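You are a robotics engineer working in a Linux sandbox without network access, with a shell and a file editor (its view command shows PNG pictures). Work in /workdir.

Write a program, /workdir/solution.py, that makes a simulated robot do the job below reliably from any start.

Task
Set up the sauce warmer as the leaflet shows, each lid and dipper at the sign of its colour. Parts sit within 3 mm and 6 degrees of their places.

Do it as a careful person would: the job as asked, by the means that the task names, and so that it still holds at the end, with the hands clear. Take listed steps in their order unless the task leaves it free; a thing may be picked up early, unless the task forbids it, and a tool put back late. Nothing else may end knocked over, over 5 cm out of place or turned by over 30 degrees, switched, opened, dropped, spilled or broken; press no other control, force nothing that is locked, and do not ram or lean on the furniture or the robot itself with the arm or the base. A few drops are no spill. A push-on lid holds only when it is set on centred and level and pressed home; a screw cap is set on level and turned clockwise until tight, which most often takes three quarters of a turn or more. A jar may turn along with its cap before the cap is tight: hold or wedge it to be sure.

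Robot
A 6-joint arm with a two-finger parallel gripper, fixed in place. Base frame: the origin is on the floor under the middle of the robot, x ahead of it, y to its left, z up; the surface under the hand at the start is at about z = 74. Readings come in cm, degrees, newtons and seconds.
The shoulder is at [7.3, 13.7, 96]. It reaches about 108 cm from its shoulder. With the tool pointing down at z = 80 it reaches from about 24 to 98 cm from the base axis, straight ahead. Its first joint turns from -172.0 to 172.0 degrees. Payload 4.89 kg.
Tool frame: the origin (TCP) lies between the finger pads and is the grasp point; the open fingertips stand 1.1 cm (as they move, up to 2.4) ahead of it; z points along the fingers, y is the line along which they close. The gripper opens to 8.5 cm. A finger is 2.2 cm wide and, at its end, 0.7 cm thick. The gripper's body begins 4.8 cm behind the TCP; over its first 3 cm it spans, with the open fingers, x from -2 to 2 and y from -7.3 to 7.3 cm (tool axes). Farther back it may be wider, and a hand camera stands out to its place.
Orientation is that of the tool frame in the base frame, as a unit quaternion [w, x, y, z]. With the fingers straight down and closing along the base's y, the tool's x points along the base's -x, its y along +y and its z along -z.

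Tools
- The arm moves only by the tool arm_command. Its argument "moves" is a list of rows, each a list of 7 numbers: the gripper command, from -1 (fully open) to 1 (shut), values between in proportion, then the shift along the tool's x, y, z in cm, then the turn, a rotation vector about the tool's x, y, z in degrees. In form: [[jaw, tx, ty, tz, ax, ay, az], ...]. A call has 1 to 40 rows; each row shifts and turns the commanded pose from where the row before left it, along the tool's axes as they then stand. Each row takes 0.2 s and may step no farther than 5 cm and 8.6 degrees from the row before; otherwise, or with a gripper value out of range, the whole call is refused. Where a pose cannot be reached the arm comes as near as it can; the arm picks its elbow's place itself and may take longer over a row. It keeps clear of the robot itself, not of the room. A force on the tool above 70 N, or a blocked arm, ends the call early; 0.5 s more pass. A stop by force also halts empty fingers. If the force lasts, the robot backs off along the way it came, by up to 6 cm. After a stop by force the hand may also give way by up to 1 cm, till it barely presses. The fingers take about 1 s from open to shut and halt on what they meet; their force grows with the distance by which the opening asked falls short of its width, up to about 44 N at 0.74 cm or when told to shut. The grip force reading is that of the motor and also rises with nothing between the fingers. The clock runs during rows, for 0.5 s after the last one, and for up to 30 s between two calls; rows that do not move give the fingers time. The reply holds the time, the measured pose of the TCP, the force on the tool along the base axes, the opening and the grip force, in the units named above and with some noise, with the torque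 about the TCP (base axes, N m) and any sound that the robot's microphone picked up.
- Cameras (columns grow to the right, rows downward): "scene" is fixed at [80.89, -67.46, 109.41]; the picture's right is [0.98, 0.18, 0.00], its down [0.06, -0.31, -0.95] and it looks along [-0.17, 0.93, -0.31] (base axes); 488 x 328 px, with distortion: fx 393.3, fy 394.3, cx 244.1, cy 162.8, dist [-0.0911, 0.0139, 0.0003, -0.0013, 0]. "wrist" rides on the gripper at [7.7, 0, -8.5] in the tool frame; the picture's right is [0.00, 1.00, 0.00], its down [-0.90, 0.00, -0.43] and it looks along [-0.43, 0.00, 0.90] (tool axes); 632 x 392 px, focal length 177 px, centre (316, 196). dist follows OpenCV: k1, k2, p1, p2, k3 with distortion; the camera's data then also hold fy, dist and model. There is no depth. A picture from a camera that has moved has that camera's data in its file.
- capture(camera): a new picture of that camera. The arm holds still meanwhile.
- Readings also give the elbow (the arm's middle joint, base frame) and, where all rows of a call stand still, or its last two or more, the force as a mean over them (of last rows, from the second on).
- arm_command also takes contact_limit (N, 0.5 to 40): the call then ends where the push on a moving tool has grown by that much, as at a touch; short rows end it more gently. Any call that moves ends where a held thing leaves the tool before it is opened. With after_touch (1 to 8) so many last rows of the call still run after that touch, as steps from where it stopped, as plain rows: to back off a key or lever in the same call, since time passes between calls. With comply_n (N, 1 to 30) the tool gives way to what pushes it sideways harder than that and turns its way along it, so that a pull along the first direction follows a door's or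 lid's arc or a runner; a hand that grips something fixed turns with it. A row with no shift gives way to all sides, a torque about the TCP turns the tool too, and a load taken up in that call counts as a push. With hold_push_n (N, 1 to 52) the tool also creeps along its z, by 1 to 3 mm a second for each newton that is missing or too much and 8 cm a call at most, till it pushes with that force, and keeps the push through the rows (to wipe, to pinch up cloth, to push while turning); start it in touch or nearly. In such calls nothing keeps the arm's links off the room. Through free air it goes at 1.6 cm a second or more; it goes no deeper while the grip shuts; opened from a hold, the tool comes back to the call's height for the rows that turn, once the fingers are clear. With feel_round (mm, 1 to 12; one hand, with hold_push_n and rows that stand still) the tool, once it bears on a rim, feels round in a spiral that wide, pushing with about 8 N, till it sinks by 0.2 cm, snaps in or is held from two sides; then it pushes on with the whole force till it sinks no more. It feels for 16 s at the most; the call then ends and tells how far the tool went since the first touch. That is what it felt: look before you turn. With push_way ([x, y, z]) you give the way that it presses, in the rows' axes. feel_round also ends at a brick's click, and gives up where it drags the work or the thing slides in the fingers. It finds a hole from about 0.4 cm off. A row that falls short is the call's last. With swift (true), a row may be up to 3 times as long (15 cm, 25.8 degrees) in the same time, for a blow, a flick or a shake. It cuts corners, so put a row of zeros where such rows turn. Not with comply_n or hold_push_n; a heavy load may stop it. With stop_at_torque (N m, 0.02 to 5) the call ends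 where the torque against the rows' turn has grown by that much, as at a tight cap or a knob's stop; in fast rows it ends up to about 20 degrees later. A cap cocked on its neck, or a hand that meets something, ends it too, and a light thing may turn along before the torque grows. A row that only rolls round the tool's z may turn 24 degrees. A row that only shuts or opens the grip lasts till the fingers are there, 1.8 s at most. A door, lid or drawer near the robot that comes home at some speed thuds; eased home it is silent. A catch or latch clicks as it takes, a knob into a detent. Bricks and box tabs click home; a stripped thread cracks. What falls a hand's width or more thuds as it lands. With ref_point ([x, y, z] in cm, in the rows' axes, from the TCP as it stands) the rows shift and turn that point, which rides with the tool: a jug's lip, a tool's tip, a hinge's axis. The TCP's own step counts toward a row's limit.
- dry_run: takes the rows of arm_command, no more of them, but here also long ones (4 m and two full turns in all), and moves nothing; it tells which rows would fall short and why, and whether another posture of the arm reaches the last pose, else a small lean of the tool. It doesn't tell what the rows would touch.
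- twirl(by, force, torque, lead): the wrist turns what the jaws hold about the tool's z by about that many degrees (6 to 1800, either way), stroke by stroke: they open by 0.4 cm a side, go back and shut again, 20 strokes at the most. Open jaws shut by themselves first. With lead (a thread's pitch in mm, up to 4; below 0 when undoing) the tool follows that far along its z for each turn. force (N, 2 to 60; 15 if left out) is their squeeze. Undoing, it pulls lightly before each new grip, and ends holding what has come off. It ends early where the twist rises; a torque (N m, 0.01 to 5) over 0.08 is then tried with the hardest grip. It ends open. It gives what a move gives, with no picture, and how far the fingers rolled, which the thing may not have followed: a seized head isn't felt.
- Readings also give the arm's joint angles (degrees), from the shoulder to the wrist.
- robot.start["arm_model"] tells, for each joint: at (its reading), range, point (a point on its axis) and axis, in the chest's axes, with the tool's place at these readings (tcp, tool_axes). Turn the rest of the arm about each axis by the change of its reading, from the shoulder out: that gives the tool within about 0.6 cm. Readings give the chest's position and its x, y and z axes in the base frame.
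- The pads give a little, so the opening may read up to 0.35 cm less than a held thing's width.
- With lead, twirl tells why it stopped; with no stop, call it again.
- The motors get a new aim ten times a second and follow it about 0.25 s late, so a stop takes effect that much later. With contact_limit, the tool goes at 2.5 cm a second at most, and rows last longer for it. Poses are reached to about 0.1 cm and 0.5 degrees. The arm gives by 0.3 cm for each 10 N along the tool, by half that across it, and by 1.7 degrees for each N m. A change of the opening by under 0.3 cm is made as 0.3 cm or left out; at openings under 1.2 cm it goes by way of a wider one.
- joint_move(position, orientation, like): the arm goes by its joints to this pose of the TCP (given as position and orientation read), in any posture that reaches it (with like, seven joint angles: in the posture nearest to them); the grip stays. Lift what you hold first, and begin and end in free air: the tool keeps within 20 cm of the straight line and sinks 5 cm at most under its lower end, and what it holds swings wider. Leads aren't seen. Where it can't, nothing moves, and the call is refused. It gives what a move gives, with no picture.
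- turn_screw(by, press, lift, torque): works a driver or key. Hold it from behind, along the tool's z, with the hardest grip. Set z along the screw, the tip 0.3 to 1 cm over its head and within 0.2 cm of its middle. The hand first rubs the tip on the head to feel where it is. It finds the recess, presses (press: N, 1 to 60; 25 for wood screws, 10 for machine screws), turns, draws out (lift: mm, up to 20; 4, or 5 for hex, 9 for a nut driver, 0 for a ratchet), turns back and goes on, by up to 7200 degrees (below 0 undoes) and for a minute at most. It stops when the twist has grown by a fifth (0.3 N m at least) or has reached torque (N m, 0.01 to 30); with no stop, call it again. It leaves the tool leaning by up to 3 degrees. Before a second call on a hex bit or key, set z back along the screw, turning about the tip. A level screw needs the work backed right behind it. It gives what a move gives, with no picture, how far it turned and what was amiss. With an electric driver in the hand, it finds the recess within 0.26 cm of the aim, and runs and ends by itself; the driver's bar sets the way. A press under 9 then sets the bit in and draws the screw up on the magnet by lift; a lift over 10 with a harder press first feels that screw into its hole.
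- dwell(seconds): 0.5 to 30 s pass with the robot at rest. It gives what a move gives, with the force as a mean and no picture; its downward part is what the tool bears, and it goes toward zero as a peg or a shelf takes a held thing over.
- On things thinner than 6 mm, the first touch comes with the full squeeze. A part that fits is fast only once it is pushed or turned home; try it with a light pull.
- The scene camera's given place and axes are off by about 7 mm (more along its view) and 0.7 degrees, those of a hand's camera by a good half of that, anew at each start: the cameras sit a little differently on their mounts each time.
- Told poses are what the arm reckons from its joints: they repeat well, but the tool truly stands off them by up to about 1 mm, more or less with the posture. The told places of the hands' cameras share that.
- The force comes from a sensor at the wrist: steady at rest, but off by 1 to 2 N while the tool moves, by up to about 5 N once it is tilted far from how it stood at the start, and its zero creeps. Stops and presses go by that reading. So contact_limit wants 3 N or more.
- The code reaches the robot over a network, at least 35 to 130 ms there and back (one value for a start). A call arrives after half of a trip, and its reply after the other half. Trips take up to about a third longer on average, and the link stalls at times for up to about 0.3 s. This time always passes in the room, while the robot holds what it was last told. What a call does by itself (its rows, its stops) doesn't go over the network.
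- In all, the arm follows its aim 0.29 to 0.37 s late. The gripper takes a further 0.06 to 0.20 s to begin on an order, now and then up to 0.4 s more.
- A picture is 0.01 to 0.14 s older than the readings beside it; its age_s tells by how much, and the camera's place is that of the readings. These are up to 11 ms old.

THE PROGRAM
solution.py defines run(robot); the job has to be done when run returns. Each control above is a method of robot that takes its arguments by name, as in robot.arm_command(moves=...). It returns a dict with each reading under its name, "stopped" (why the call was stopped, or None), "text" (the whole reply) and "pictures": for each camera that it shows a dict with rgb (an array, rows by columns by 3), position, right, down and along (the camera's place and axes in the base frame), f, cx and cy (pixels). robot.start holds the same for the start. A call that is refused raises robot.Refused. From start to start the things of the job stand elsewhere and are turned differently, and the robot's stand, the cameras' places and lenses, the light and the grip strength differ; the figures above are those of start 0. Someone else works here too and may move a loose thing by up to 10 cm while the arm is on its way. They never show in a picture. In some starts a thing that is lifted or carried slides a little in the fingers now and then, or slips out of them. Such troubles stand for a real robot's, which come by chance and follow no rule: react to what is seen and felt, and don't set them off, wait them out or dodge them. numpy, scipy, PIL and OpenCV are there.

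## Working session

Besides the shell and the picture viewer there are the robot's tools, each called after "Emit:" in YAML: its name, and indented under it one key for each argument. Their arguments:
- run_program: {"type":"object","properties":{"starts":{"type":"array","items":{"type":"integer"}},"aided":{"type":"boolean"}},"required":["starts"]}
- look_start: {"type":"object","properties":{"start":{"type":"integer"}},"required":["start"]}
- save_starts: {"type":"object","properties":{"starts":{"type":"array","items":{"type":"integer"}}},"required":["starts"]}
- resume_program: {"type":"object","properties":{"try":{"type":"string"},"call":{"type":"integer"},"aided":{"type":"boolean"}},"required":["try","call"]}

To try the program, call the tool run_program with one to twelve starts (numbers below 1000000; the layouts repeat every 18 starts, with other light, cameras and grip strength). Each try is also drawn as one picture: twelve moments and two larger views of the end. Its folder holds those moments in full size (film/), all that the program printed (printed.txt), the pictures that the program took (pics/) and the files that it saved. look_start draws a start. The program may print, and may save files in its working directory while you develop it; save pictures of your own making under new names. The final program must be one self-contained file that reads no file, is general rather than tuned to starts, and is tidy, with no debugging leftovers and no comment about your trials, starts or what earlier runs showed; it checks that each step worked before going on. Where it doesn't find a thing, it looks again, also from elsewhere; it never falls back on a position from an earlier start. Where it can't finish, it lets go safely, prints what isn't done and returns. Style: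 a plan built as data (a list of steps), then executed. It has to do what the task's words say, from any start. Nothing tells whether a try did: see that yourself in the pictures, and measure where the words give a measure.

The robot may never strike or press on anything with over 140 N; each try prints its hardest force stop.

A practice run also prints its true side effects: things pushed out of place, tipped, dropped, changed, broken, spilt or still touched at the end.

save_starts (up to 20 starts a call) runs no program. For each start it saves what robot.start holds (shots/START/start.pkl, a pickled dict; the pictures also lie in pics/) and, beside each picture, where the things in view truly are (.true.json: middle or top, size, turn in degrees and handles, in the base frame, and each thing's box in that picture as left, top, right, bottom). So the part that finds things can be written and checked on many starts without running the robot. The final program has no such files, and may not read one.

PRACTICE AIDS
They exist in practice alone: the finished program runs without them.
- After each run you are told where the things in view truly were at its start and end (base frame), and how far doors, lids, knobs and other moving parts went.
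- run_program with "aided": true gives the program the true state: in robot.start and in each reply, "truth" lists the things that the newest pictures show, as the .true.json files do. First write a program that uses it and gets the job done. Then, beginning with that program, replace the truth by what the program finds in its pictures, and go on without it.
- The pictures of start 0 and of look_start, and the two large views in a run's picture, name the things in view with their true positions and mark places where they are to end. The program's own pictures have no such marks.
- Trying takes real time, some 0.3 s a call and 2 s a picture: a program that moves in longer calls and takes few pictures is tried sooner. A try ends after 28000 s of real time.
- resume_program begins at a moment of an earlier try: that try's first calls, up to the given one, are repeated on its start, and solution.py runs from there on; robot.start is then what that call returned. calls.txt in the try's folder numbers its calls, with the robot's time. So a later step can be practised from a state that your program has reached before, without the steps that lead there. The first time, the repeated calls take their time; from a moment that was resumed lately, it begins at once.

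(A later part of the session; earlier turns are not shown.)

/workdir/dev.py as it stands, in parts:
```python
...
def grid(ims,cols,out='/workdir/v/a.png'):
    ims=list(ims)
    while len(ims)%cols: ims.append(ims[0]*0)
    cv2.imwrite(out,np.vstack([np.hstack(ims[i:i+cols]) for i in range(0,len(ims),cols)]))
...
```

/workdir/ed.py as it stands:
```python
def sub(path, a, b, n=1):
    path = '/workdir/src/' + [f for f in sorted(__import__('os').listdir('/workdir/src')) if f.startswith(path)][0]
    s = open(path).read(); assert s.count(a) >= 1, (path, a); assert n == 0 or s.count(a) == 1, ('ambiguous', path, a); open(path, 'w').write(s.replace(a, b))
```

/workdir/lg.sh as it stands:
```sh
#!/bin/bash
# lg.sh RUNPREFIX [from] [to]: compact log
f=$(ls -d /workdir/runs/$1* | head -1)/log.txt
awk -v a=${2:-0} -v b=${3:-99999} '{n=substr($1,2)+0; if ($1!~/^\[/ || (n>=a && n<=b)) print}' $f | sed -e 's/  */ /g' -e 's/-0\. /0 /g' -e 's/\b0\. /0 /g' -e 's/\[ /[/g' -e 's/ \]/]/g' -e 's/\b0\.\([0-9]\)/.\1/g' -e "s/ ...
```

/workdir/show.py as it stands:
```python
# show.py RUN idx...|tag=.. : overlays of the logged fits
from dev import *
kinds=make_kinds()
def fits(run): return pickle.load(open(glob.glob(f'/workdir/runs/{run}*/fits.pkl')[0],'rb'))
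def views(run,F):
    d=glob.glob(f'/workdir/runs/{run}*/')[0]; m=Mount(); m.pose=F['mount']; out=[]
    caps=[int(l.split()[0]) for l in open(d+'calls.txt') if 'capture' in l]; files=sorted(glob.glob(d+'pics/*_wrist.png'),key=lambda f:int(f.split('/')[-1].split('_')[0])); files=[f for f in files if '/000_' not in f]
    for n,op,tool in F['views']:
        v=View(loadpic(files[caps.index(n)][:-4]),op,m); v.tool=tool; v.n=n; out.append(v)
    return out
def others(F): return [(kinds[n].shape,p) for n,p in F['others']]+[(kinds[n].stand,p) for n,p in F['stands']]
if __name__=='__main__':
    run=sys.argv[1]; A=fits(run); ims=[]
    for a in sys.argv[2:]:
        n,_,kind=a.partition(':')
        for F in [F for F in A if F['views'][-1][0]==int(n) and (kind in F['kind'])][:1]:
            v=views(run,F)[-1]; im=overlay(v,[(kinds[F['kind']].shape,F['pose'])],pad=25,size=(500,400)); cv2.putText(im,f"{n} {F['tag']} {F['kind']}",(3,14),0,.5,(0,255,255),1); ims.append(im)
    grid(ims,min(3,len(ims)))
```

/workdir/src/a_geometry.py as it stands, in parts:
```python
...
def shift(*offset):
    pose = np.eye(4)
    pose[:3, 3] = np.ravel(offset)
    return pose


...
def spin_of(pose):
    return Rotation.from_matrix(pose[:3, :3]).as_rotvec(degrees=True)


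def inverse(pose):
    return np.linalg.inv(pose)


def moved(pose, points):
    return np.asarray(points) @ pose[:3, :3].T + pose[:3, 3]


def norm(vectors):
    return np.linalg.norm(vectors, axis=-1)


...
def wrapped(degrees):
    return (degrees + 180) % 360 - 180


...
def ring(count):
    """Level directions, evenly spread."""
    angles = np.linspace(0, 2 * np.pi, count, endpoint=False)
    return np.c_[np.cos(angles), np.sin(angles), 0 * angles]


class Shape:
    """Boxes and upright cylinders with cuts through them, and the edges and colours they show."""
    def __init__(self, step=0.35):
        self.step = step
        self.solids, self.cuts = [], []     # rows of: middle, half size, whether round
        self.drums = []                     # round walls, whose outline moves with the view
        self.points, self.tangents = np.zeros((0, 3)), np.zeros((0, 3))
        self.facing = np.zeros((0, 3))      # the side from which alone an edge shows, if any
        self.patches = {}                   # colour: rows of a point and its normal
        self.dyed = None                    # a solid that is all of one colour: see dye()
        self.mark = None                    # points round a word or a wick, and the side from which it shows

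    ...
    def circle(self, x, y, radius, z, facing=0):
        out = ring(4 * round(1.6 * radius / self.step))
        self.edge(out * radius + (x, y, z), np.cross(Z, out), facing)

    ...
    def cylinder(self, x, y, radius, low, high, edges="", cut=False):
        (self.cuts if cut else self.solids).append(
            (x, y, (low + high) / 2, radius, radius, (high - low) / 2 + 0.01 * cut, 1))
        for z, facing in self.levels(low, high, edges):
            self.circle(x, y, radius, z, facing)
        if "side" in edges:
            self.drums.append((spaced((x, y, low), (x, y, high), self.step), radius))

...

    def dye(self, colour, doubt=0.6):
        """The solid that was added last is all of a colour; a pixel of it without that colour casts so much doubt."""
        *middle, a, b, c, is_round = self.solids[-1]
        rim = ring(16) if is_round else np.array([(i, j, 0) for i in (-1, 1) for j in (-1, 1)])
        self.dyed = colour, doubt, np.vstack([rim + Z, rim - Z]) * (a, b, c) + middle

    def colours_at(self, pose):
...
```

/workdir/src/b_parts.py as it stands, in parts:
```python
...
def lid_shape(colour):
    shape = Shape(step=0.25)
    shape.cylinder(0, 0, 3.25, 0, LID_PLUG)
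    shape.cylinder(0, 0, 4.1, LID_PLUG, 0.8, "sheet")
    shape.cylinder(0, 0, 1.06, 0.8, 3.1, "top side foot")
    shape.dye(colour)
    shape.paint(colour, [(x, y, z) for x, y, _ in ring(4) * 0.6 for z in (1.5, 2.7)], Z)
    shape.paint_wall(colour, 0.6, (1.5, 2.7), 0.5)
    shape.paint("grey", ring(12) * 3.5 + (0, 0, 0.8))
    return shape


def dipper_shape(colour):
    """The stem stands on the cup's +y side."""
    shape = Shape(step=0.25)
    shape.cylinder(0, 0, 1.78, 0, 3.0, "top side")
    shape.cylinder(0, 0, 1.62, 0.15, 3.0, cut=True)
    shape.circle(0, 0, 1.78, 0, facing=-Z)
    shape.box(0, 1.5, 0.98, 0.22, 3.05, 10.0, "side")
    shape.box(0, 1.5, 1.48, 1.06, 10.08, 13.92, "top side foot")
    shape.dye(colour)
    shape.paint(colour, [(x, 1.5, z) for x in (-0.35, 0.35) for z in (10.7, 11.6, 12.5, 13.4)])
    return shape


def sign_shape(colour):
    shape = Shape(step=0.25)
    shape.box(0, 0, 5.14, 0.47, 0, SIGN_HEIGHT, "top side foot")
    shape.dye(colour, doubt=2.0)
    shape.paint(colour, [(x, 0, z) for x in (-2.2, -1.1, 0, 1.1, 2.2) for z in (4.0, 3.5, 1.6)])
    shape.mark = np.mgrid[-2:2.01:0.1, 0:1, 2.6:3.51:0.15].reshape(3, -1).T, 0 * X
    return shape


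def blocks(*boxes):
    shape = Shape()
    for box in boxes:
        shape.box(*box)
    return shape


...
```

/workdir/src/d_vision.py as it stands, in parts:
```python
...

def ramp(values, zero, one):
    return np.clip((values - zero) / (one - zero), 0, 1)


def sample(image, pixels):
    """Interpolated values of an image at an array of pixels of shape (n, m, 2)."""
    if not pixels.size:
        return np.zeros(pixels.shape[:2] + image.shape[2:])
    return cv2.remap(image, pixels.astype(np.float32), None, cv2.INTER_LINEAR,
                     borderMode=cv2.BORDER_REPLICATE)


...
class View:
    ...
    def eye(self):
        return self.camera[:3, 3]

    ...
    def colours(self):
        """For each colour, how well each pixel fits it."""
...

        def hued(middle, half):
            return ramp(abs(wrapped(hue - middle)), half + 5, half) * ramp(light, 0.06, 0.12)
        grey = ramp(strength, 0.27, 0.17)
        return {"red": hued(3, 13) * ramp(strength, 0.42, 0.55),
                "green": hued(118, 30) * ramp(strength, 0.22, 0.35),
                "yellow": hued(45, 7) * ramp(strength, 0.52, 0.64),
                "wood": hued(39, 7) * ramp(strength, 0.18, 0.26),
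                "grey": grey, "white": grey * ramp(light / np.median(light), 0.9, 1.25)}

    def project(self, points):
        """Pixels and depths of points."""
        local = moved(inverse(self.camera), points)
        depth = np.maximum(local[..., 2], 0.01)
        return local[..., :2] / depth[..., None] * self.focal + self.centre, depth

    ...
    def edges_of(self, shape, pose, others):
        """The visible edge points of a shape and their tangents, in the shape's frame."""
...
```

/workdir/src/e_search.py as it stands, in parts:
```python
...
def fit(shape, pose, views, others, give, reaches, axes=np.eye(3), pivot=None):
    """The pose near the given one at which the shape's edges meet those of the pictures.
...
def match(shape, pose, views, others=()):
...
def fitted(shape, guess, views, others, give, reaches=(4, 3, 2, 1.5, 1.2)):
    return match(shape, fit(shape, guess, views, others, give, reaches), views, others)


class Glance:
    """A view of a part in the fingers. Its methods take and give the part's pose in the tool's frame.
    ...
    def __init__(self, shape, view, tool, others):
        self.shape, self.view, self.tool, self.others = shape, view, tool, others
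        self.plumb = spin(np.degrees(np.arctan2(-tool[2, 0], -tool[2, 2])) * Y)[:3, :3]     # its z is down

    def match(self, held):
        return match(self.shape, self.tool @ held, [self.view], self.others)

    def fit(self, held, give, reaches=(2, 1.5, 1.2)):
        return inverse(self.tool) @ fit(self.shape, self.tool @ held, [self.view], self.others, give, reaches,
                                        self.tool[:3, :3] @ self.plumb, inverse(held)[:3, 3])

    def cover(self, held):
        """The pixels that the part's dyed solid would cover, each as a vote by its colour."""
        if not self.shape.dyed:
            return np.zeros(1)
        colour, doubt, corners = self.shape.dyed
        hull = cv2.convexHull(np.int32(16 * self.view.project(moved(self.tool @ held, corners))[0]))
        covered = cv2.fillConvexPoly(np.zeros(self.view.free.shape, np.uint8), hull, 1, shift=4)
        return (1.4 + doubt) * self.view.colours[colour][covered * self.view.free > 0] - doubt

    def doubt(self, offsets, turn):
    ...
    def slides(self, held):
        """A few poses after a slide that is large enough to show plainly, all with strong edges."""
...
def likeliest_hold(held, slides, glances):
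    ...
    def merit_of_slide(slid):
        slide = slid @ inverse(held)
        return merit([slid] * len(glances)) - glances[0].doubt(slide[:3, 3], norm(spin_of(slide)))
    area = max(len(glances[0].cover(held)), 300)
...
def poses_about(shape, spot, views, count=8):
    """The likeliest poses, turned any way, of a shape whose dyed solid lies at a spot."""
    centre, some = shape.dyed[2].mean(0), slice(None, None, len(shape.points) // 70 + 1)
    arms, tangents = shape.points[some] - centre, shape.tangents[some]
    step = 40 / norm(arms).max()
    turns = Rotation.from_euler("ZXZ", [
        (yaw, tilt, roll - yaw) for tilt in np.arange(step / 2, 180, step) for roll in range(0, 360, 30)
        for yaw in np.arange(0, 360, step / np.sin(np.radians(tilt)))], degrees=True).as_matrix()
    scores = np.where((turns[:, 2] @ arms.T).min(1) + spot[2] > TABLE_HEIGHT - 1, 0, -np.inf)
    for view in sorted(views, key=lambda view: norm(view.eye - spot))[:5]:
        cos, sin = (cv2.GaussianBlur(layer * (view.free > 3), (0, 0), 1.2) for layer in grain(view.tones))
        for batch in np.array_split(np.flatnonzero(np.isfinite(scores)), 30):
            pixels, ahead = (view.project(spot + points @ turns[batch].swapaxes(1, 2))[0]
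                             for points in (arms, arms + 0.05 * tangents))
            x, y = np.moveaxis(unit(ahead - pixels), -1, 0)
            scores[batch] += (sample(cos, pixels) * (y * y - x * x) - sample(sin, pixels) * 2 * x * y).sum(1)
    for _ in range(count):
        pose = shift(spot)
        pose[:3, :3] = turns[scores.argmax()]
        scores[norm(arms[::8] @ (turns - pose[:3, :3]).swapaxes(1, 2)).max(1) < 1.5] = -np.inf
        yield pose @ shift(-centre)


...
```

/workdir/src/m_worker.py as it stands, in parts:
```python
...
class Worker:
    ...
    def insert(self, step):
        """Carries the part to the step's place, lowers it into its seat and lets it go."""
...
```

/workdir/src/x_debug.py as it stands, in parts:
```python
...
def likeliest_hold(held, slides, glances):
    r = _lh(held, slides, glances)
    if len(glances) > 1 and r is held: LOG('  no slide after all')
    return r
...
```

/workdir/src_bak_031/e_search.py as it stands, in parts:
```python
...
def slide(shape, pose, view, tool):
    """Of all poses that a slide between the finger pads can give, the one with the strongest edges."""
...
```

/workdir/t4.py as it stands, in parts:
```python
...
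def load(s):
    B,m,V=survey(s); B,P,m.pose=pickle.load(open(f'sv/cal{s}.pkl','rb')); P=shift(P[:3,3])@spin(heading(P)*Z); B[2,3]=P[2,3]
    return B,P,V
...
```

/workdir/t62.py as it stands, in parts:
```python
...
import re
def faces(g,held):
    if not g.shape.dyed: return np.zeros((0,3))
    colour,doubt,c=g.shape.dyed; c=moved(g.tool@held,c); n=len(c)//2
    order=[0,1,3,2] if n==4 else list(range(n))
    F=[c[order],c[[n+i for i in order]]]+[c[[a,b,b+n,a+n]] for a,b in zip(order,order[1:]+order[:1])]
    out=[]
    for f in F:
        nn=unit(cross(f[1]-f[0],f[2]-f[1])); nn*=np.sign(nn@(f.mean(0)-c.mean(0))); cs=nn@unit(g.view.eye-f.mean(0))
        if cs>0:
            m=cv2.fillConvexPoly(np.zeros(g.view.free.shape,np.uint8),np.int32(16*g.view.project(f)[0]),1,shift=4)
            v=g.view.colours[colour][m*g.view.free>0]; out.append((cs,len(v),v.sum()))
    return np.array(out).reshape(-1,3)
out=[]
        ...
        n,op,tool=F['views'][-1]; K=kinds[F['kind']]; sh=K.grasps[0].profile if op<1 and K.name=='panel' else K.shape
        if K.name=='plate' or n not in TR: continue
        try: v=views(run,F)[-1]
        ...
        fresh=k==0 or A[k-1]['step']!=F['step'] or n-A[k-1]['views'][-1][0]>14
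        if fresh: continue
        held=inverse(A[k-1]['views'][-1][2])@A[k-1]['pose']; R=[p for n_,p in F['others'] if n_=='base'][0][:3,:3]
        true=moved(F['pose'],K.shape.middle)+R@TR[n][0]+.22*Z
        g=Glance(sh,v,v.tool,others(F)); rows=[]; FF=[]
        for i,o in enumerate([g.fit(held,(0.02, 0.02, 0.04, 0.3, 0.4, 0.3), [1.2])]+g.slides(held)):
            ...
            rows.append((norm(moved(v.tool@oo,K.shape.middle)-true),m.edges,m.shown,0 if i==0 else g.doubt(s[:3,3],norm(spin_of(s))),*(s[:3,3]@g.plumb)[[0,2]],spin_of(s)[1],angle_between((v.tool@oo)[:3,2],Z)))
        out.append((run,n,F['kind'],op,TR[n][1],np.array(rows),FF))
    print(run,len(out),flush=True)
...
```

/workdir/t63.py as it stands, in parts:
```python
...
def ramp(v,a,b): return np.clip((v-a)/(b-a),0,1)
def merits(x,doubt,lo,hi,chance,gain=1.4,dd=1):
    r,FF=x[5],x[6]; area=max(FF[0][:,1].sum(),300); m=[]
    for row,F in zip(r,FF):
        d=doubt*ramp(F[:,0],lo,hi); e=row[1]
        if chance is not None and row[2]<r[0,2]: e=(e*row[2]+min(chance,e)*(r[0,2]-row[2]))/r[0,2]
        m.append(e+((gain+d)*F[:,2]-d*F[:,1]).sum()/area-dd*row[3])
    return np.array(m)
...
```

```bash
cd /workdir && ./lg.sh 043_start12 560 850 | grep -v "refit\|DRY\|search\|cands\|SITS.*True" | cut -c1-150
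```

```text
[561] hold w3.60 e0.57 c1.0 s0.3 [0 0 0.] [0 0 0.] | true [-.08 -.2 -.12] tilt 93
[573] examine red dipper True e0.60 c1.0 s1.8 [-.17 .37 -.33] [5.2 -1.2 -6.1] | true [.18 -.14 -.2] tilt 88
[573] red dipper: pick at [2.6 -10.2 1.8] tilt 89 cost 4.9 w3.6 lean 49/40 clr .6/.9 hid .0
[581] hold w3.60 e0.69 c1.0 s0.2 [.01 .06 -.09] [-.6 1.2 -.8] | true [.08 -.16 -.11] tilt 88
[586] SLID w3.60 e0.55 c1.0 s0.2 [-.16 0 -.1] [-.1 .1 .3] | true [.07 .03 -.23] tilt 2
[598] examine red dipper True e0.51 c1.0 s1.5 [.15 .41 -.08] [-.2 .3 11.3] | true [-.16 -.02 -.23] tilt 0
[598] red dipper: pick at [3.4 -9.9 7.] tilt 0 cost .1 w1.2 lean 0/0 clr 3.0/3.0 hid .0
[606] hold w1.19 e0.57 c1.0 s0.3 [-.12 -.08 .01] [.3 -.2 .5] | true [.1 -.13 -.27] tilt 0
[611] SLID w1.19 e0.61 c1.0 s0.3 [-.33 .06 1.3] [-.3 -1.5 -.3] | true [.36 -.01 1.06] tilt 1
[613] hold w1.19 e0.61 c1.0 s0.4 [0 0 0.] [0 0 0.] | true [.32 0 1.1] tilt 2
[614] home True [.07 .03 -.12] stopped
[626] examine red dipper True e0.58 c1.0 s1.6 [-4.67 1.93 -6.66] [-24.3 -107.3 -13.4] | true [.1 .01 -.17] tilt 111 inbase [4.38 8.56 2.2]
[626] SITS red dipper False [-4.65 1.93 -6.66] [-24.4 -107.3 -13.5] | true [.1 .01 -.17] tilt 111 inbase [4.38 8.56 2.2]
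[626] red dipper: pick at [4.3 15. 2.1] tilt 110 cost 4.4 w3.6 lean 5/5 clr .4/3.0 hid .0
[634] hold w3.46 e0.52 c1.0 s0.5 [-.02 -.03 -.01] [.9 .2 .2] | true [.17 -.13 -.19] tilt 111
[637] hold w3.46 e0.64 c0.7 s0.5 [0 0 0.] [0 0 0.] | true [.29 .07 -.18] tilt 111
[649] examine red dipper True e0.70 c1.0 s1.9 [-1.36 4.85 -.54] [22.1 12.2 147.6] | true [-.04 -.16 -.11] tilt 90
[649] red dipper: pick at [2.9 -5. 1.5] tilt 92 cost 6.6 w3.0 lean 29/29 clr .4/2.1 hid .0
[657] hold w3.01 e0.46 c1.0 s0.6 [-.05 .05 .04] [-.9 .4 -.3] | true [.01 -.18 -.12] tilt 90
[662] SLID w3.01 e0.57 c1.0 s0.6 [0 .02 .04] [-.3 -3.2 .8] | true [.06 -.29 -.2] tilt 91
[674] examine red dipper True e0.66 c1.0 s1.9 [-.07 .15 -.03] [.7 1.3 0] | true [0 -.12 -.12] tilt 90
[674] red dipper: pick at [3. -10.1 1.5] tilt 92 cost 4.4 w3.6 lean 52/40 clr .7/.9 hid .0
[682] hold w3.43 e0.51 c1.0 s0.2 [-.02 .01 -.04] [-.1 .2 .3] | true [.02 0 -.08] tilt 90
[687] SLID w3.43 e0.65 c1.0 s0.2 [.13 -.06 -.15] [.2 6.8 1.] | true [.39 -.39 .02] tilt 3
[699] examine red dipper False e0.05 c0.0 s1.4 [0 0 0.] [0 0 -0.] | true [-8.62 2.83 -5.36] tilt 88
[699] TROUBLE it did not stay as it was put down [5.2 -9.6 22.8]
[720] examine red dipper True e0.69 c1.0 s1.7 [-.04 -.01 .03] [.9 -.2 -1.1] | true [.02 -.01 -.2] tilt 88
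[720] found again red dipper [3. -10. 7.] -> [-5.6 -7.2 1.8] tilt 88
[720] red dipper: pick at [-5.6 -7.2 1.8] tilt 88 cost 4.3 w3.6 lean 48/40 clr .7/.9 hid .0
[728] hold w3.60 e0.71 c1.0 s0.2 [-.01 -.04 -.12] [.3 1.4 .1] | true [.07 -.04 -.21] tilt 88
[733] SLID w3.60 e0.63 c1.0 s0.2 [-.09 0 -.15] [0 .6 0] | true [-.12 .16 -.31] tilt 1
[745] examine red dipper True e0.55 c1.0 s1.4 [-.24 .54 -.13] [-.3 .1 -7.1] | true [.2 .03 -.23] tilt 0
[745] red dipper: pick at [29.6 8.4 6.9] tilt 0 cost .1 w1.2 lean 0/0 clr 3.0/3.0 hid .0
[755] SLID w1.19 e0.62 c1.0 s0.3 [-.74 .05 1.34] [-.3 -3.1 -.2] | true [.48 .1 1.15] tilt 0
[758] hold w1.19 e0.70 c1.0 s0.3 [0 0 0.] [0 0 0.] | true [.4 .02 1.12] tilt 3
[760] hold w1.19 e0.64 c1.0 s0.3 [0 0 0.] [0 0 0.] | true [.38 .01 1.15] tilt 3
[762] home True [.03 -.07 -.22] stopped
[774] examine red dipper True e0.56 c1.0 s1.6 [-5.05 1.27 -4.42] [-12.4 -85.3 -9.8] | true [0 .03 .3] tilt 81 inbase [3.87 7.93 4.9]
[774] SITS red dipper False [-5.06 1.3 -4.42] [-12.5 -85.3 -9.8] | true [0 .03 .3] tilt 81 inbase [3.87 7.93 4.9]
[774] red dipper: pick at [3.9 14.3 4.3] tilt 86 cost 3.5 w3.6 lean 5/4 clr .5/2.2 hid .0
[784] SLID w3.53 e0.63 c1.0 s0.4 [-.23 -.02 .13] [1.6 -6. -.7] | true [.05 -.01 -.47] tilt 82
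[787] hold w3.53 e0.72 c1.0 s0.4 [0 0 0.] [0 0 -0.] | true [.09 .06 -.43] tilt 87
[799] examine red dipper True e0.62 c1.0 s1.9 [-.57 -.06 -.13] [-.8 -6.2 23.9] | true [-.08 .05 -.12] tilt 90
[799] red dipper: pick at [3.1 -10. 1.6] tilt 92 cost 5.0 w3.6 lean 52/40 clr .5/.9 hid .0
[807] hold w3.43 e0.73 c1.0 s0.2 [-.03 .02 -.05] [-.5 .2 -.4] | true [.03 .09 -.06] tilt 90
[812] SLID w3.43 e0.71 c1.0 s0.2 [-.19 .02 -.07] [-.1 -1.8 .2] | true [-.17 .09 -.17] tilt 3
[824] examine red dipper True e0.56 c1.0 s1.5 [-.38 .27 .04] [-.2 .2 -3.7] | true [.21 -.01 -.23] tilt 0
[824] red dipper: pick at [29.5 8.1 6.9] tilt 0 cost .1 w1.2 lean 0/0 clr 3.0/3.0 hid .0
[834] SLID w1.19 e0.58 c1.0 s0.3 [-.82 .03 1.27] [-.2 -3.8 -.5] | true [.41 .1 1.07] tilt 1
[837] hold w1.19 e0.67 c1.0 s0.3 [0 0 0.] [0 0 0.] | true [.31 .03 1.1] tilt 3
[839] hold w1.19 e0.64 c1.0 s0.3 [0 0 0.] [0 0 0.] | true [.35 -.04 1.11] tilt 3
[841] home True [-.01 .05 -.17] stopped
```

```bash
cd /workdir && cat > t64.py <<'EOF'
# t64.py RUN call... : hold events, before (cyan) and after (magenta)
from show import *
run=sys.argv[1]; A=[F for F in fits(run) if F['tag']=='hold']; ims=[]
for a in sys.argv[2:]:
    F=[F for F in A if F['views'][-1][0]==int(a)][0]; v=views(run,F)[-1]; sh=kinds[F['kind']].shape
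    pts=[v.project(moved(p,v.edges_of(sh,p,[])[0]))[0] for p in (F['before'],F['pose'])]; uv=np.vstack(pts)
    l,t=np.maximum(uv.min(0)-22,0).astype(int); r,b=(uv.max(0)+22).astype(int); im=v.rgb[t:b,l:r,::-1]; s=min(380/im.shape[1],560/im.shape[0])
    im=cv2.resize((255*(im/255.)**.7).astype(np.uint8),None,fx=s,fy=s,interpolation=cv2.INTER_CUBIC)
    for P,c in zip(pts,((255,255,0),(255,0,255))):
        for u in P: cv2.circle(im,tuple(int(x) for x in ((u-[l,t]+.5)*s-.5).round()),1,c,-1)
    o=np.zeros((560,380,3),np.uint8); h,w=im[:560,:380].shape[:2]; o[:h,:w]=im[:h,:w]; cv2.putText(o,a,(3,14),0,.5,(0,255,255),1); ims.append(o)
grid(ims,min(4,len(ims)))
EOF
python t64.py 043_start12 606 611 755 834; python - <<'EOF'
import sys; sys.path.insert(0,'/workdir')
from t63 import *
for x in D:
    if x[0]=='043_start12' and x[1] in (611,755,834):
        print(x[:5]); print(np.c_[x[5],merits(x,.6,-1,0,None)]); print(*x[6],sep='\n')
EOF
```

```text
('043_start12', 611, 'red dipper', 1.19, 1.0)
[[ 0.22  0.47  0.35  0.   -0.   -0.   -0.19  0.12  1.14]
 [ 0.34  0.61  0.36  0.06 -0.    0.35  0.77  0.88  1.25]
 [ 1.33  0.61  0.34  0.11  0.    1.32 -1.45  1.37  1.26]
 [ 2.18  0.34  0.44  0.15 -0.08  2.09 11.07 11.21  0.72]
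 [ 2.09  0.29  0.46  0.15 -0.18 -0.52 21.25 21.38  0.65]]
[[  0.71 319.    64.03]
 [  0.59 521.   467.88]]
[[  0.71 295.   117.89]
 [  0.59 492.   414.32]]
[[  0.77 275.   257.84]
 [  0.52 402.   264.38]]
[[  0.64 198.   190.36]
 [  0.67 495.   237.37]]
[[  0.35 185.     0.  ]
 [  0.86 828.   518.35]]
```

View /workdir/v/a.png

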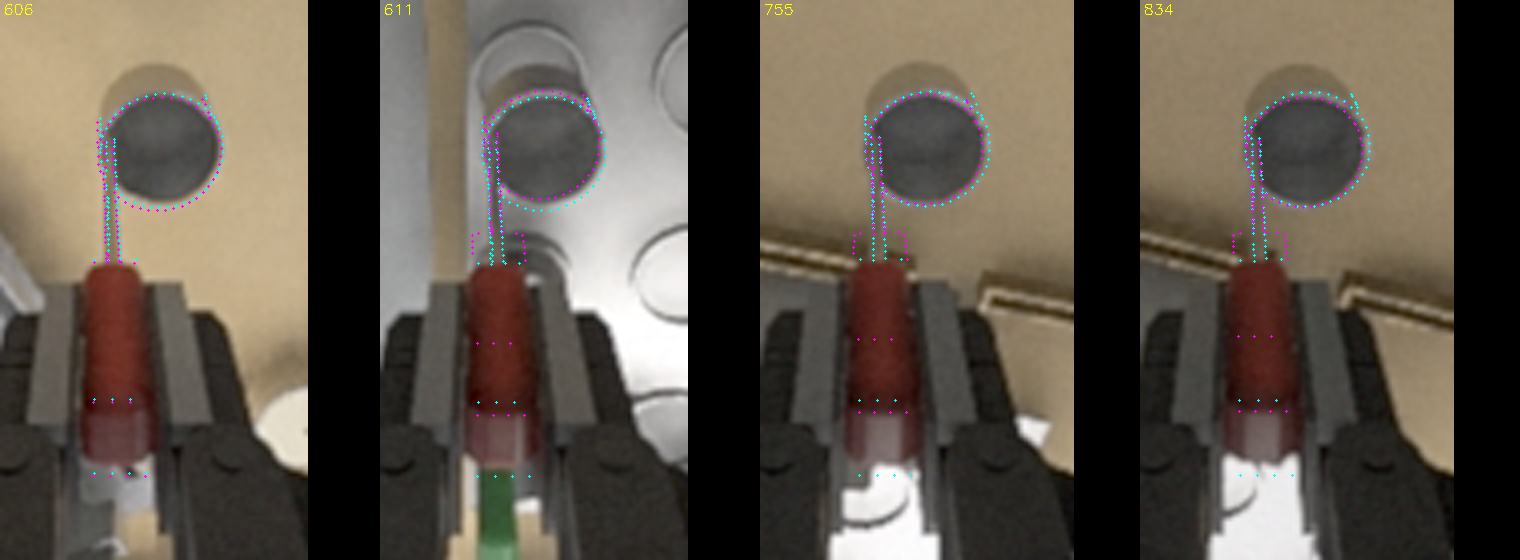

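```bash
cd /workdir && cat > t65.py <<'EOF'
# events with a dipper in hand: which rim radius fits at the true depth
from show import *
import re
EV=[]
for d in sorted(glob.glob('runs/03[3-9]*')+glob.glob('runs/04*')):
    run=d[5:]
    try: A=[F for F in fits(run) if F['tag']=='hold']; views(run,A[0])
    except Exception as e: continue
    TR={}
    for l in open(d+'/log.txt'):
        m=re.match(r'\[(\d+)\]\s+(hold|SLID).*true \[([^\]]*)\] tilt (\S+)',l)
        if m: TR[int(m[1])]=np.array(m[3].split(),float),float(m[4])
    for F in A:
        n,op,tool=F['views'][-1]
        if 'dipper' in F['kind'] and op<1.7 and n in TR and abs(TR[n][0][2]+.22)<.12 and TR[n][1]<3: EV.append((run,n,F,views(run,F)[-1]))
print(len(EV))
for r in (1.6,1.64,1.68,1.72,1.78,1.82):
    sh=Shape(step=.25); sh.cylinder(0,0,r,2.9,3.0,'top'); out=[]
    for run,n,F,v in EV:
        hid=[(blocks((0,1.5,1.48,1.06,10.08,13.92),(0,1.5,.98,.22,3.05,10)),F['pose'])]
        m=fitted(sh,F['pose'],[v],hid,(.2,.2,.001,.01,.01,.01),(2,1.5,1.2)); out.append(m.edges)
    print(r,np.mean(out).round(3),np.percentile(out,[10,50,90]))
EOF
python t65.py
```

```text
101Traceback (most recent call last):
  File "/workdir/t65.py", line 21, in <module>
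    m=fitted(sh,F['pose'],[v],hid,(.2,.2,.001,.01,.01,.01),(2,1.5,1.2)); out.append(m.edges)
  File "/workdir/src/e_search.py", line 63, in fitted
    return match(shape, fit(shape, guess, views, others, give, reaches), views, others)
  File "/workdir/src/e_search.py", line 54, in match
    for colour, patch in shape.colours_at(pose).items():
                         ~~~~~~~~~~~~~~~~^^^^^^
  File "/workdir/src/a_geometry.py", line 179, in colours_at
    least = min(0.6, max(values.max() for values in up.values()) - 0.05)
                     ~~~^^^^^^^^^^^^^^^^^^^^^^^^^^^^^^^^^^^^^^^^
ValueError: max() iterable argument is empty
```

```bash
cd /workdir && sed -i "s/sh.cylinder(0,0,r,2.9,3.0,'top');/sh.cylinder(0,0,r,2.9,3.0,'top'); sh.paint('grey',[(0,0,3)]);/" t65.py && python t65.py
```

```text
101
1.6 0.661 [0.52 0.69 0.76]
1.64 0.664 [0.5  0.71 0.76]
1.68 0.631 [0.46 0.65 0.76]
1.72 0.626 [0.51 0.65 0.71]
1.78 0.587 [0.45 0.59 0.69]
1.82 0.537 [0.39 0.55 0.67]
```

```bash
cd /workdir && cp -r src src_bak_043 && python - <<'EOF'
from ed import sub
sub('b_','''    shape.cylinder(0, 0, 1.78, 0, 3.0, "top side")
    shape.cylinder(0, 0, 1.62, 0.15, 3.0, cut=True)
    shape.circle(0, 0, 1.78, 0, facing=-Z)
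''','''    shape.cylinder(0, 0, 1.78, 0, 3.0, "side")
    shape.cylinder(0, 0, 1.62, 0.15, 3.0, cut=True)
    for radius, z, facing in ((1.65, 3.0, Z), (1.78, 3.0, -Z), (1.78, 0, -Z)):
        shape.circle(0, 0, radius, z, facing)
''')
s=open('t62.py').read()
a=s.index('def faces'); b=s.index('out=[]\nfor d')
s=s[:a]+'''HU={'red':(3,13),'green':(118,30),'yellow':(45,7)}
def faces(g,held):
    if not g.shape.dyed: return np.zeros((3,0,6))
    colour,doubt,c=g.shape.dyed; mid=c.mean(0); H=(c-mid).max(0)*((.75,.75,1) if len(c)>8 else 1); pose=g.tool@held@shift(mid); eye=moved(inverse(pose),g.view.eye); res=[]
    if not hasattr(g,'t'):
        hue,st,li=cv2.split(g.view.hsv); off=abs(wrapped(hue-HU[colour][0])); g.t=[ramp(off,HU[colour][1]+w+6,HU[colour][1]+w)*ramp(st,a,b) for w,a,b in ((6,.05,.12),(6,.12,.22),(0,.2,.35))]
    for sh in (0,.08,.16):
        half=H-sh; C=np.array(list(itertools.product((-1,1),repeat=3)))*half; out=[]
        for ax in range(3):
            cs=(abs(eye[ax])-half[ax])/norm(eye)
            if cs>0:
                m=cv2.fillConvexPoly(np.zeros(g.view.free.shape,np.uint8),cv2.convexHull(np.int32(16*g.view.project(moved(pose,C[C[:,ax]*eye[ax]>0]))[0])),1,shift=4)*g.view.free>0
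                v=g.view.colours[colour][m]; out.append((cs,len(v),v.sum(),*[np.maximum(t[m],v).sum() for t in g.t]))
        res.append(np.array(out).reshape(-1,6))
    return res
'''+s[b:]
s=s.replace("if K.name=='plate' or n not in TR","if not sh.dyed or n not in TR")
s=s.replace("""        if fresh: continue
        held=inverse(A[k-1]['views'][-1][2])@A[k-1]['pose'];""","""        if fresh and k and A[k-1]['step']==F['step'] and 0: continue
        held=inverse(tool)@F['before'];""")
s=s.replace("out.append((run,n,F['kind'],op,TR[n][1],np.array(rows),FF))","out.append((run,n,F['kind'],op,TR[n][1],np.array(rows),FF,fresh))")
s=s.replace("g=Glance(sh,v,v.tool,others(F));","g=Glance(sh,v,v.tool,others(F)); held=g.fit(held,(0.1, 0.07, 0.02, 1.5, 1.5, 1.5)) if fresh else held;")
open('t62.py','w').write(s)
EOF
(time python t62.py 0 > v/l0 2>&1 &  python t62.py 1 > v/l1 2>&1; wait) 2>&1 | tail -3; tail -n 3 v/l0 v/l1
```

```text
real	2m23.765s
user	2m19.787s
sys	0m2.124s
==> v/l0 <==
041_start2 272
042_start7 278
043_start15 338

==> v/l1 <==
041_start10 290
042_start12 skip
043_start12 346
```

```bash
cd /workdir && cat > t63.py <<'EOF'
import pickle,numpy as np,sys,itertools
np.set_printoptions(precision=2,suppress=True,linewidth=190)
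D=pickle.load(open('sv/hc0.pkl','rb'))+pickle.load(open('sv/hc1.pkl','rb'))
def ramp(v,a,b): return np.clip((v-a)/(b-a),0,1)
def merits(x,doubt,sh,ti,chance=.3,gain=1.4,dd=1,lo=.2,hi=.5):
    r,FF=x[5],[F[sh] for F in x[6]]; area=max(FF[0][:,1].sum(),300); m=[]
    for row,F in zip(r,FF):
        d=doubt*ramp(F[:,0],lo,hi); e=row[1]
        if chance is not None and row[2]<r[0,2]: e=(e*row[2]+min(chance,e)*(r[0,2]-row[2]))/r[0,2]
        m.append(e+(gain*F[:,2]-d*(F[:,1]-F[:,2+ti])).sum()/area-dd*row[3])
    return np.array(m)
def ev(S,*a,**k):
    E=np.array([x[5][merits(x,*a,**k).argmax(),0] for x in S]); s=np.array([x[5][0,0] for x in S]); o=np.array([x[5][:,0].min() for x in S])
    return f"{np.sqrt(np.mean(np.minimum(E,1.5)**2)):.3f}/{(E>s+.15).sum()}/{((E>o+.2)&(E>=s-.05)&(E<=s+.15)).sum()}"
if __name__=='__main__':
  for kind in ('dipper','sign','lid'):
    S=[x for x in D if kind in x[2]]; print(kind,len(S),'still',np.sqrt(np.mean([min(1.5,x[5][0,0])**2 for x in S])).round(3),'oracle',np.sqrt(np.mean([min(1.5,x[5][:,0].min())**2 for x in S])).round(3))
    for d in (0,.6,2,4)[::1 if kind!='lid' else 2]:
        for ti in range(4 if d else 1):
            print('  d',d,'tinge',ti,*[ev(S,d,sh,ti) for sh in range(3)],'| dd1.5',*[ev(S,d,sh,ti,dd=1.5) for sh in range(3)])
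EOF
python t63.py
```

```text
dipper 309 still 0.492 oracle 0.319
  d 0 tinge 0 0.436/16/21 0.409/13/16 0.421/14/19 | dd1.5 0.419/8/28 0.396/9/20 0.392/7/23
  d 0.6 tinge 0 0.429/15/22 0.401/12/14 0.399/11/18 | dd1.5 0.413/6/28 0.387/6/19 0.372/4/20
  d 0.6 tinge 1 0.383/12/15 0.396/15/14 0.402/10/18 | dd1.5 0.376/8/23 0.364/7/17 0.373/4/21
  d 0.6 tinge 2 0.382/12/14 0.388/14/12 0.402/10/18 | dd1.5 0.374/7/24 0.364/7/17 0.372/4/20
  d 0.6 tinge 3 0.385/12/16 0.387/13/13 0.401/10/17 | dd1.5 0.396/7/26 0.364/7/17 0.372/4/20
  d 2 tinge 0 0.596/66/15 0.559/55/16 0.489/34/19 | dd1.5 0.565/55/18 0.504/40/18 0.451/23/20
  d 2 tinge 1 0.385/16/11 0.383/12/10 0.388/9/14 | dd1.5 0.365/13/13 0.366/10/11 0.369/7/14
  d 2 tinge 2 0.386/16/12 0.378/12/10 0.386/9/14 | dd1.5 0.365/13/13 0.362/10/11 0.367/7/14
  d 2 tinge 3 0.421/26/13 0.393/16/13 0.394/14/15 | dd1.5 0.413/20/17 0.371/12/14 0.371/10/15
  d 4 tinge 0 0.762/103/13 0.675/84/13 0.619/74/15 | dd1.5 0.734/96/15 0.640/76/15 0.574/62/15
  d 4 tinge 1 0.449/28/12 0.387/16/10 0.398/14/13 | dd1.5 0.411/20/12 0.372/14/11 0.380/11/14
  d 4 tinge 2 0.463/32/12 0.388/16/10 0.394/16/12 | dd1.5 0.435/25/14 0.372/14/11 0.377/11/14
  d 4 tinge 3 0.586/58/14 0.452/30/14 0.435/24/13 | dd1.5 0.555/48/18 0.425/25/14 0.392/18/13
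sign 218 still 0.449 oracle 0.274
  d 0 tinge 0 0.301/14/0 0.323/19/0 0.347/32/1 | dd1.5 0.295/10/1 0.300/14/0 0.322/21/1
  d 0.6 tinge 0 0.291/8/1 0.292/11/1 0.311/18/1 | dd1.5 0.290/7/1 0.288/7/1 0.306/16/2
  d 0.6 tinge 1 0.293/9/1 0.297/14/0 0.314/21/1 | dd1.5 0.290/7/1 0.290/9/1 0.305/16/1
  d 0.6 tinge 2 0.293/9/1 0.297/14/0 0.314/21/1 | dd1.5 0.290/7/1 0.290/9/1 0.305/16/1
  d 0.6 tinge 3 0.291/8/1 0.293/12/0 0.312/19/1 | dd1.5 0.290/7/1 0.290/9/1 0.305/16/1
  d 2 tinge 0 0.285/3/1 0.287/5/1 0.302/13/1 | dd1.5 0.284/3/1 0.286/4/1 0.299/10/1
  d 2 tinge 1 0.288/5/1 0.292/8/1 0.308/17/1 | dd1.5 0.288/5/1 0.291/8/1 0.305/14/2
  d 2 tinge 2 0.288/5/1 0.292/8/1 0.308/17/1 | dd1.5 0.288/5/1 0.290/7/1 0.305/14/2
  d 2 tinge 3 0.288/5/1 0.291/7/1 0.306/15/2 | dd1.5 0.287/4/1 0.288/5/1 0.304/13/2
  d 4 tinge 0 0.301/4/1 0.295/5/2 0.304/9/1 | dd1.5 0.301/4/1 0.288/4/1 0.287/5/1
  d 4 tinge 1 0.288/5/1 0.290/7/1 0.305/13/2 | dd1.5 0.287/4/1 0.289/6/1 0.304/12/2
  d 4 tinge 2 0.290/5/1 0.292/7/1 0.305/13/2 | dd1.5 0.290/5/1 0.292/7/1 0.304/12/2
  d 4 tinge 3 0.290/5/1 0.292/7/1 0.301/11/2 | dd1.5 0.288/4/1 0.290/5/1 0.300/10/2
lid 157 still 0.15 oracle 0.147
  d 0 tinge 0 0.151/0/0 0.151/0/0 0.151/0/0 | dd1.5 0.150/0/0 0.150/0/0 0.150/0/0
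  d 2 tinge 0 0.255/3/0 0.226/2/0 0.226/2/0 | dd1.5 0.226/2/0 0.226/2/0 0.226/2/0
  d 2 tinge 1 0.192/1/0 0.192/1/0 0.192/1/0 | dd1.5 0.192/1/0 0.192/1/0 0.192/1/0
  d 2 tinge 2 0.192/1/0 0.192/1/0 0.192/1/0 | dd1.5 0.192/1/0 0.192/1/0 0.192/1/0
  d 2 tinge 3 0.192/1/0 0.192/1/0 0.192/1/0 | dd1.5 0.192/1/0 0.192/1/0 0.192/1/0
```

```bash
cd /workdir && cat > t66.py <<'EOF'
from t63 import *
for kind in ('dipper','sign','lid'):
    S=[x for x in D if kind in x[2]]
    print(kind,*[f'd{d} '+ev(S,d,0,2,dd=1.5) for d in (.6,1,1.4,2)],'|',*[f'dd{dd} '+ev(S,1.4,0,2,dd=dd) for dd in (1,2,2.5)],'| nochance',ev(S,1.4,0,2,chance=None,dd=1.5),'| nograze',ev(S,1.4,0,2,dd=1.5,lo=-1,hi=0))
    for x in S:
        m=merits(x,1.4,0,2,dd=1.5); i=m.argmax(); r=x[5]
        if r[i,0]>r[:,0].min()+.2: print('   ',x[0],x[1],x[2],x[3],'fresh'*x[7],'tilt',x[4],'still',r[0,:2],'chosen',i,r[i,[0,1,5,6]],'best',r[r[:,0].argmin(),[0,1,5,6]],'margin',(m[i]-m[r[:,0].argmin()]).round(2))
EOF
python t66.py
```

```text
dipper d0.6 0.374/7/24 d1 0.365/9/17 d1.4 0.354/10/14 d2 0.365/13/13 | dd1 0.372/14/12 dd2 0.367/6/21 dd2.5 0.387/4/26 | nochance 0.364/12/13 | nograze 0.364/11/13
    033_start19 389 yellow dipper 1.58  tilt 1.0 still [0.59 0.56] chosen 0 [ 0.59  0.56 -0.    0.02] best [ 0.31  0.53 -0.71  2.19] margin 0.51
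    035_start24 300 green dipper 1.61  tilt 0.0 still [0.42 0.69] chosen 0 [0.42 0.69 0.01 0.35] best [ 0.19  0.71 -0.24  1.11] margin 0.02
    035_start24 367 red dipper 1.2 fresh tilt 0.0 still [0.43 0.59] chosen 0 [ 0.43  0.59 -0.   -0.02] best [ 0.2   0.62 -0.52  1.52] margin 0.14
    037_start27 399 red dipper 1.6  tilt 0.0 still [0.07 0.55] chosen 1 [ 0.37  0.6  -0.42  0.81] best [ 0.07  0.55  0.01 -0.18] margin 0.04
    037_start35 367 green dipper 1.6  tilt 1.0 still [0.23 0.41] chosen 2 [0.38 0.58 0.28 1.01] best [ 0.15  0.5  -0.16  2.1 ] margin 0.24
    037_start35 389 red dipper 1.2  tilt 0.0 still [0.23 0.45] chosen 1 [0.52 0.69 0.47 0.77] best [0.23 0.45 0.01 0.17] margin 0.38
    038_start30 335 yellow dipper 1.59 fresh tilt 0.0 still [0.4  0.58] chosen 0 [ 0.4   0.58  0.   -0.01] best [ 0.15  0.6  -0.25  0.67] margin 0.13
    043_start15 799 green dipper 1.6  tilt 1.0 still [0.4  0.54] chosen 0 [ 0.4   0.54 -0.01  0.07] best [ 0.12  0.55  0.38 -0.77] margin 0.02
    043_start15 815 green dipper 1.56  tilt 6.0 still [0.93 0.52] chosen 0 [ 0.93  0.52 -0.   -0.06] best [ 0.48  0.39 -1.13 10.75] margin 0.4
    043_start15 966 red dipper 3.49  tilt 0.0 still [0.41 0.13] chosen 3 [ 0.44  0.52 -0.72 -0.37] best [ 0.13  0.46 -0.28  0.06] margin 0.06
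    033_start28 341 green dipper 1.19  tilt 1.0 still [0.25 0.67] chosen 0 [0.25 0.67 0.01 0.28] best [ 0.04  0.73 -0.2   1.65] margin 0.1
    035_start21 374 yellow dipper 1.2 fresh tilt 0.0 still [0.4  0.69] chosen 0 [ 0.4   0.69 -0.   -0.  ] best [ 0.16  0.71 -0.27  0.59] margin 0.11
    035_start21 408 green dipper 1.6  tilt 1.0 still [0.82 0.36] chosen 2 [ 0.44  0.6  -0.43 -0.38] best [ 0.14  0.59 -0.73  0.2 ] margin 0.17
    035_start21 422 green dipper 1.6  tilt 1.0 still [0.66 0.54] chosen 0 [ 0.66  0.54  0.01 -0.17] best [ 0.14  0.66 -0.41  2.22] margin 0.12
    035_start21 433 green dipper 1.6  tilt 5.0 still [0.79 0.57] chosen 2 [ 0.64  0.67 -0.03  1.51] best [ 0.36  0.65 -0.3   2.08] margin 0.14
    035_start21 435 green dipper 1.6  tilt 2.0 still [0.73 0.56] chosen 0 [ 0.73  0.56 -0.01  0.06] best [ 0.51  0.65 -0.13  1.4 ] margin 0.04
    035_start32 397 green dipper 1.19 fresh tilt 1.0 still [0.26 0.63] chosen 1 [ 0.48  0.64  0.71 -1.39] best [ 0.26  0.63  0.01 -0.  ] margin 0.01
    037_start34 541 red dipper 1.22  tilt 1.0 still [0.52 0.67] chosen 0 [ 0.52  0.67 -0.01 -0.37] best [ 0.11  0.67 -0.47  0.57] margin 0.08
    043_start12 266 yellow dipper 3.6  tilt 15.0 still [2.11 0.7 ] chosen 0 [ 2.11  0.7  -0.03 -0.07] best [  1.3    0.34   1.53 -15.72] margin 0.58
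    043_start12 334 green dipper 1.19 fresh tilt 0.0 still [0.13 0.64] chosen 1 [ 0.34  0.68  0.26 -0.55] best [ 0.13  0.64 -0.    0.01] margin 0.02
    043_start12 415 green dipper 3.6 fresh tilt 88.0 still [0.19 0.49] chosen 2 [ 0.53  0.79  0.44 -0.64] best [0.19 0.49 0.   0.07] margin 0.16
    043_start12 687 red dipper 3.43  tilt 3.0 still [0.24 0.2 ] chosen 2 [ 0.54  0.6  -0.14  6.65] best [ 0.1   0.47 -0.21  0.16] margin 0.07
sign d0.6 0.290/7/1 d1 0.289/6/1 d1.4 0.288/5/1 d2 0.288/5/1 | dd1 0.289/6/1 dd2 0.287/4/1 dd2.5 0.288/4/1 | nochance 0.288/5/1 | nograze 0.293/5/3
    033_start19 468 green sign 5.18  tilt 2.0 still [0.12 0.45] chosen 1 [ 0.35  0.66 -0.14  9.17] best [ 0.12  0.45 -0.    0.03] margin 0.04
    033_start19 499 red sign 5.18  tilt 16.0 still [0.54 0.37] chosen 4 [ 0.71  0.5  -0.11 -8.42] best [ 0.36  0.65 -0.5  14.57] margin 0.2
    038_start23 393 green sign 5.2  tilt 3.0 still [0.09 0.42] chosen 1 [ 0.4   0.77 -0.08  9.08] best [0.09 0.42 0.   0.14] margin 0.19
    038_start30 429 yellow sign 5.19  tilt 1.0 still [0.15 0.39] chosen 1 [ 0.55  0.74 -0.55  8.5 ] best [0.15 0.39 0.03 0.08] margin 0.13
    043_start15 1133 yellow sign 5.2 fresh tilt 70.0 still [0.41 0.19] chosen 1 [ 0.65  0.68 -0.71  4.91] best [0.41 0.19 0.   0.04] margin 0.9
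    035_start21 520 yellow sign 5.19  tilt 0.0 still [0.46 0.71] chosen 0 [ 0.46  0.71 -0.01 -0.21] best [ 0.19  0.78 -0.23 11.37] margin 0.14
lid d0.6 0.150/0/0 d1 0.150/0/0 d1.4 0.150/0/0 d2 0.192/1/0 | dd1 0.150/0/0 dd2 0.150/0/0 dd2.5 0.150/0/0 | nochance 0.150/0/0 | nograze 0.150/0/0
```

```bash
cd /workdir && grep -n "dyed\|\.dye(" src/*.py | cut -c1-170 && python - <<'EOF'
from ed import sub
sub('a_','''        self.dyed = None                    # a solid that is all of one colour: see dye()
''','''        self.dyed = None                    # a block that is all of one colour: colour, middle, half size
''')
sub('a_','''    def dye(self, colour, doubt=0.6):
        """The solid that was added last is all of a colour; a pixel of it without that colour casts so much doubt."""
        *middle, a, b, c, is_round = self.solids[-1]
        rim = ring(16) if is_round else np.array([(i, j, 0) for i in (-1, 1) for j in (-1, 1)])
        self.dyed = colour, doubt, np.vstack([rim + Z, rim - Z]) * (a, b, c) + middle
''','''    def dye(self, colour):
        """The solid that was added last is all of a colour."""
        *middle, a, b, c, is_round = self.solids[-1]
        self.dyed = colour, np.array(middle), np.array([a, b, c]) * ((0.75, 0.75, 1) if is_round else 1)
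''')
sub('b_','shape.dye(colour, doubt=2.0)','shape.dye(colour)')
sub('e_','shape.dyed[2].mean(0)','shape.dyed[1]')
sub('e_','whose dyed solid lies','whose dyed block lies')
sub('d_','''def ramp(values, zero, one):''','''HUES = {"red": (3, 13), "green": (118, 30), "yellow": (45, 7), "wood": (39, 7)}    # middle, half range


def ramp(values, zero, one):''')
sub('d_','''        def hued(middle, half):
            return ramp(abs(wrapped(hue - middle)), half + 5, half) * ramp(light, 0.06, 0.12)
        grey = ramp(strength, 0.27, 0.17)
        return {"red": hued(3, 13) * ramp(strength, 0.42, 0.55),
                "green": hued(118, 30) * ramp(strength, 0.22, 0.35),
                "yellow": hued(45, 7) * ramp(strength, 0.52, 0.64),
                "wood": hued(39, 7) * ramp(strength, 0.18, 0.26),
                "grey": grey, "white": grey * ramp(light / np.median(light), 0.9, 1.25)}
''','''        def hued(colour, *strengths):
            return hue_fit(hue, colour) * ramp(strength, *strengths) * ramp(light, 0.06, 0.12)
        grey = ramp(strength, 0.27, 0.17)
        return {"red": hued("red", 0.42, 0.55), "green": hued("green", 0.22, 0.35),
                "yellow": hued("yellow", 0.52, 0.64), "wood": hued("wood", 0.18, 0.26),
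                "grey": grey, "white": grey * ramp(light / np.median(light), 0.9, 1.25)}

    def tinge(self, colour):
        """How well each pixel fits a colour that may be washed out by gloss."""
        hue, strength, _ = cv2.split(self.hsv)
        return hue_fit(hue, colour, leeway=7) * ramp(strength, 0.12, 0.22)
''')
sub('d_','''def sample(image, pixels):''','''def hue_fit(hue, colour, leeway=0):
    middle, half = HUES[colour]
    return ramp(abs(wrapped(hue - middle)) - half - leeway, 5, 0)


def sample(image, pixels):''')
sub('e_','''        """The pixels that the part's dyed solid would cover, each as a vote by its colour."""
        if not self.shape.dyed:
            return np.zeros(1)
        colour, doubt, corners = self.shape.dyed
        hull = cv2.convexHull(np.int32(16 * self.view.project(moved(self.tool @ held, corners))[0]))
        covered = cv2.fillConvexPoly(np.zeros(self.view.free.shape, np.uint8), hull, 1, shift=4)
        return (1.4 + doubt) * self.view.colours[colour][covered * self.view.free > 0] - doubt
''','''        """The pixels that the part's dyed block would cover, each as a vote by its colour.

        A face that is seen at a flat angle is a mirror: it need not show the colour at all.
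        """
        if not self.shape.dyed:
            return np.zeros(1)
        colour, middle, half = self.shape.dyed
        view, pose, votes = self.view, self.tool @ held @ shift(middle), []
        eye, corners = moved(inverse(pose), view.eye), half * [*itertools.product((-1, 1), repeat=3)]
        for axis in np.flatnonzero(abs(eye) > half):
            pixels, _ = view.project(moved(pose, corners[corners[:, axis] * eye[axis] > 0]))
            face = np.zeros(view.free.shape, np.uint8)
            face = cv2.fillConvexPoly(face, cv2.convexHull(np.int32(16 * pixels)), 1, shift=4) * view.free > 0
            squarely = ramp((abs(eye) - half)[axis] / norm(eye), 0.2, 0.5)
            votes.append(view.colours[colour][face] - squarely * (1 - self.tinge[face]))
        return 1.4 * np.concatenate(votes)
''')
sub('e_','''[:3, :3]     # its z is down
''','''[:3, :3]     # its z is down
        self.tinge = view.tinge(shape.dyed[0]) if shape.dyed else None
''')
sub('e_','- glances[0].doubt(slide[:3, 3], norm(spin_of(slide)))','- 1.5 * glances[0].doubt(slide[:3, 3], norm(spin_of(slide)))')
EOF
cat > t67.py <<'EOF'
# t67.py RUN call... : replay of hold checks with the present code (one view)
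from show import *
run=sys.argv[1]; A=[F for F in fits(run) if F['tag']=='hold']
for a in sys.argv[2:]:
    F=[F for F in A if F['views'][-1][0]==int(a)][0]; v=views(run,F)[-1]; sh=kinds[F['kind']].shape; held=inverse(v.tool)@F['before']
    g=Glance(sh,v,v.tool,others(F)); r=likeliest_hold(held,g.slides(held),[g]); s=r@inverse(held); print(a,F['kind'],s[:3,3],spin_of(s))
EOF
python t67.py 043_start12 611 755 834; python t67.py 043_start15 1075 1165 779 803 1133
```

```text
src/a_geometry.py:117:        self.dyed = None                    # a solid that is all of one colour: see dye()
src/a_geometry.py:173:        self.dyed = colour, doubt, np.vstack([rim + Z, rim - Z]) * (a, b, c) + middle
src/b_parts.py:116:    shape.dye(colour)
src/b_parts.py:132:    shape.dye(colour)
src/b_parts.py:140:    shape.dye(colour, doubt=2.0)
src/e_search.py:85:        """The pixels that the part's dyed solid would cover, each as a vote by its colour."""
src/e_search.py:86:        if not self.shape.dyed:
src/e_search.py:88:        colour, doubt, corners = self.shape.dyed
src/e_search.py:246:    """The likeliest poses, turned any way, of a shape whose dyed solid lies at a spot."""
src/e_search.py:247:    centre, some = shape.dyed[2].mean(0), slice(None, None, len(shape.points) // 70 + 1)
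src/h_scout.py:136:        if all(candidate.merit < 0.7 for candidate in found) and kind.shape.dyed:
src/h_scout.py:137:            spots = [spot for spot in sweep.spots(kind.shape.dyed[0])
611 red dipper [-0.  0.  0.] [-0.  0.  0.]
755 red dipper [0. 0. 0.] [ 0.  0. -0.]
834 red dipper [-0.  0. -0.] [-0.  0.  0.]
1075 yellow sign [ 0.  0. -0.] [ 0.  0. -0.]
1165 yellow sign [-0.13 -0.    0.45] [-0.19 -0.41  0.35]
779 green dipper [0. 0. 0.] [0. 0. 0.]
803 green dipper [-0.  0.  0.] [-0.  0. -0.]
1133 yellow sign [-0.35 -0.   -0.54] [-0.16  5.37  0.24]
```

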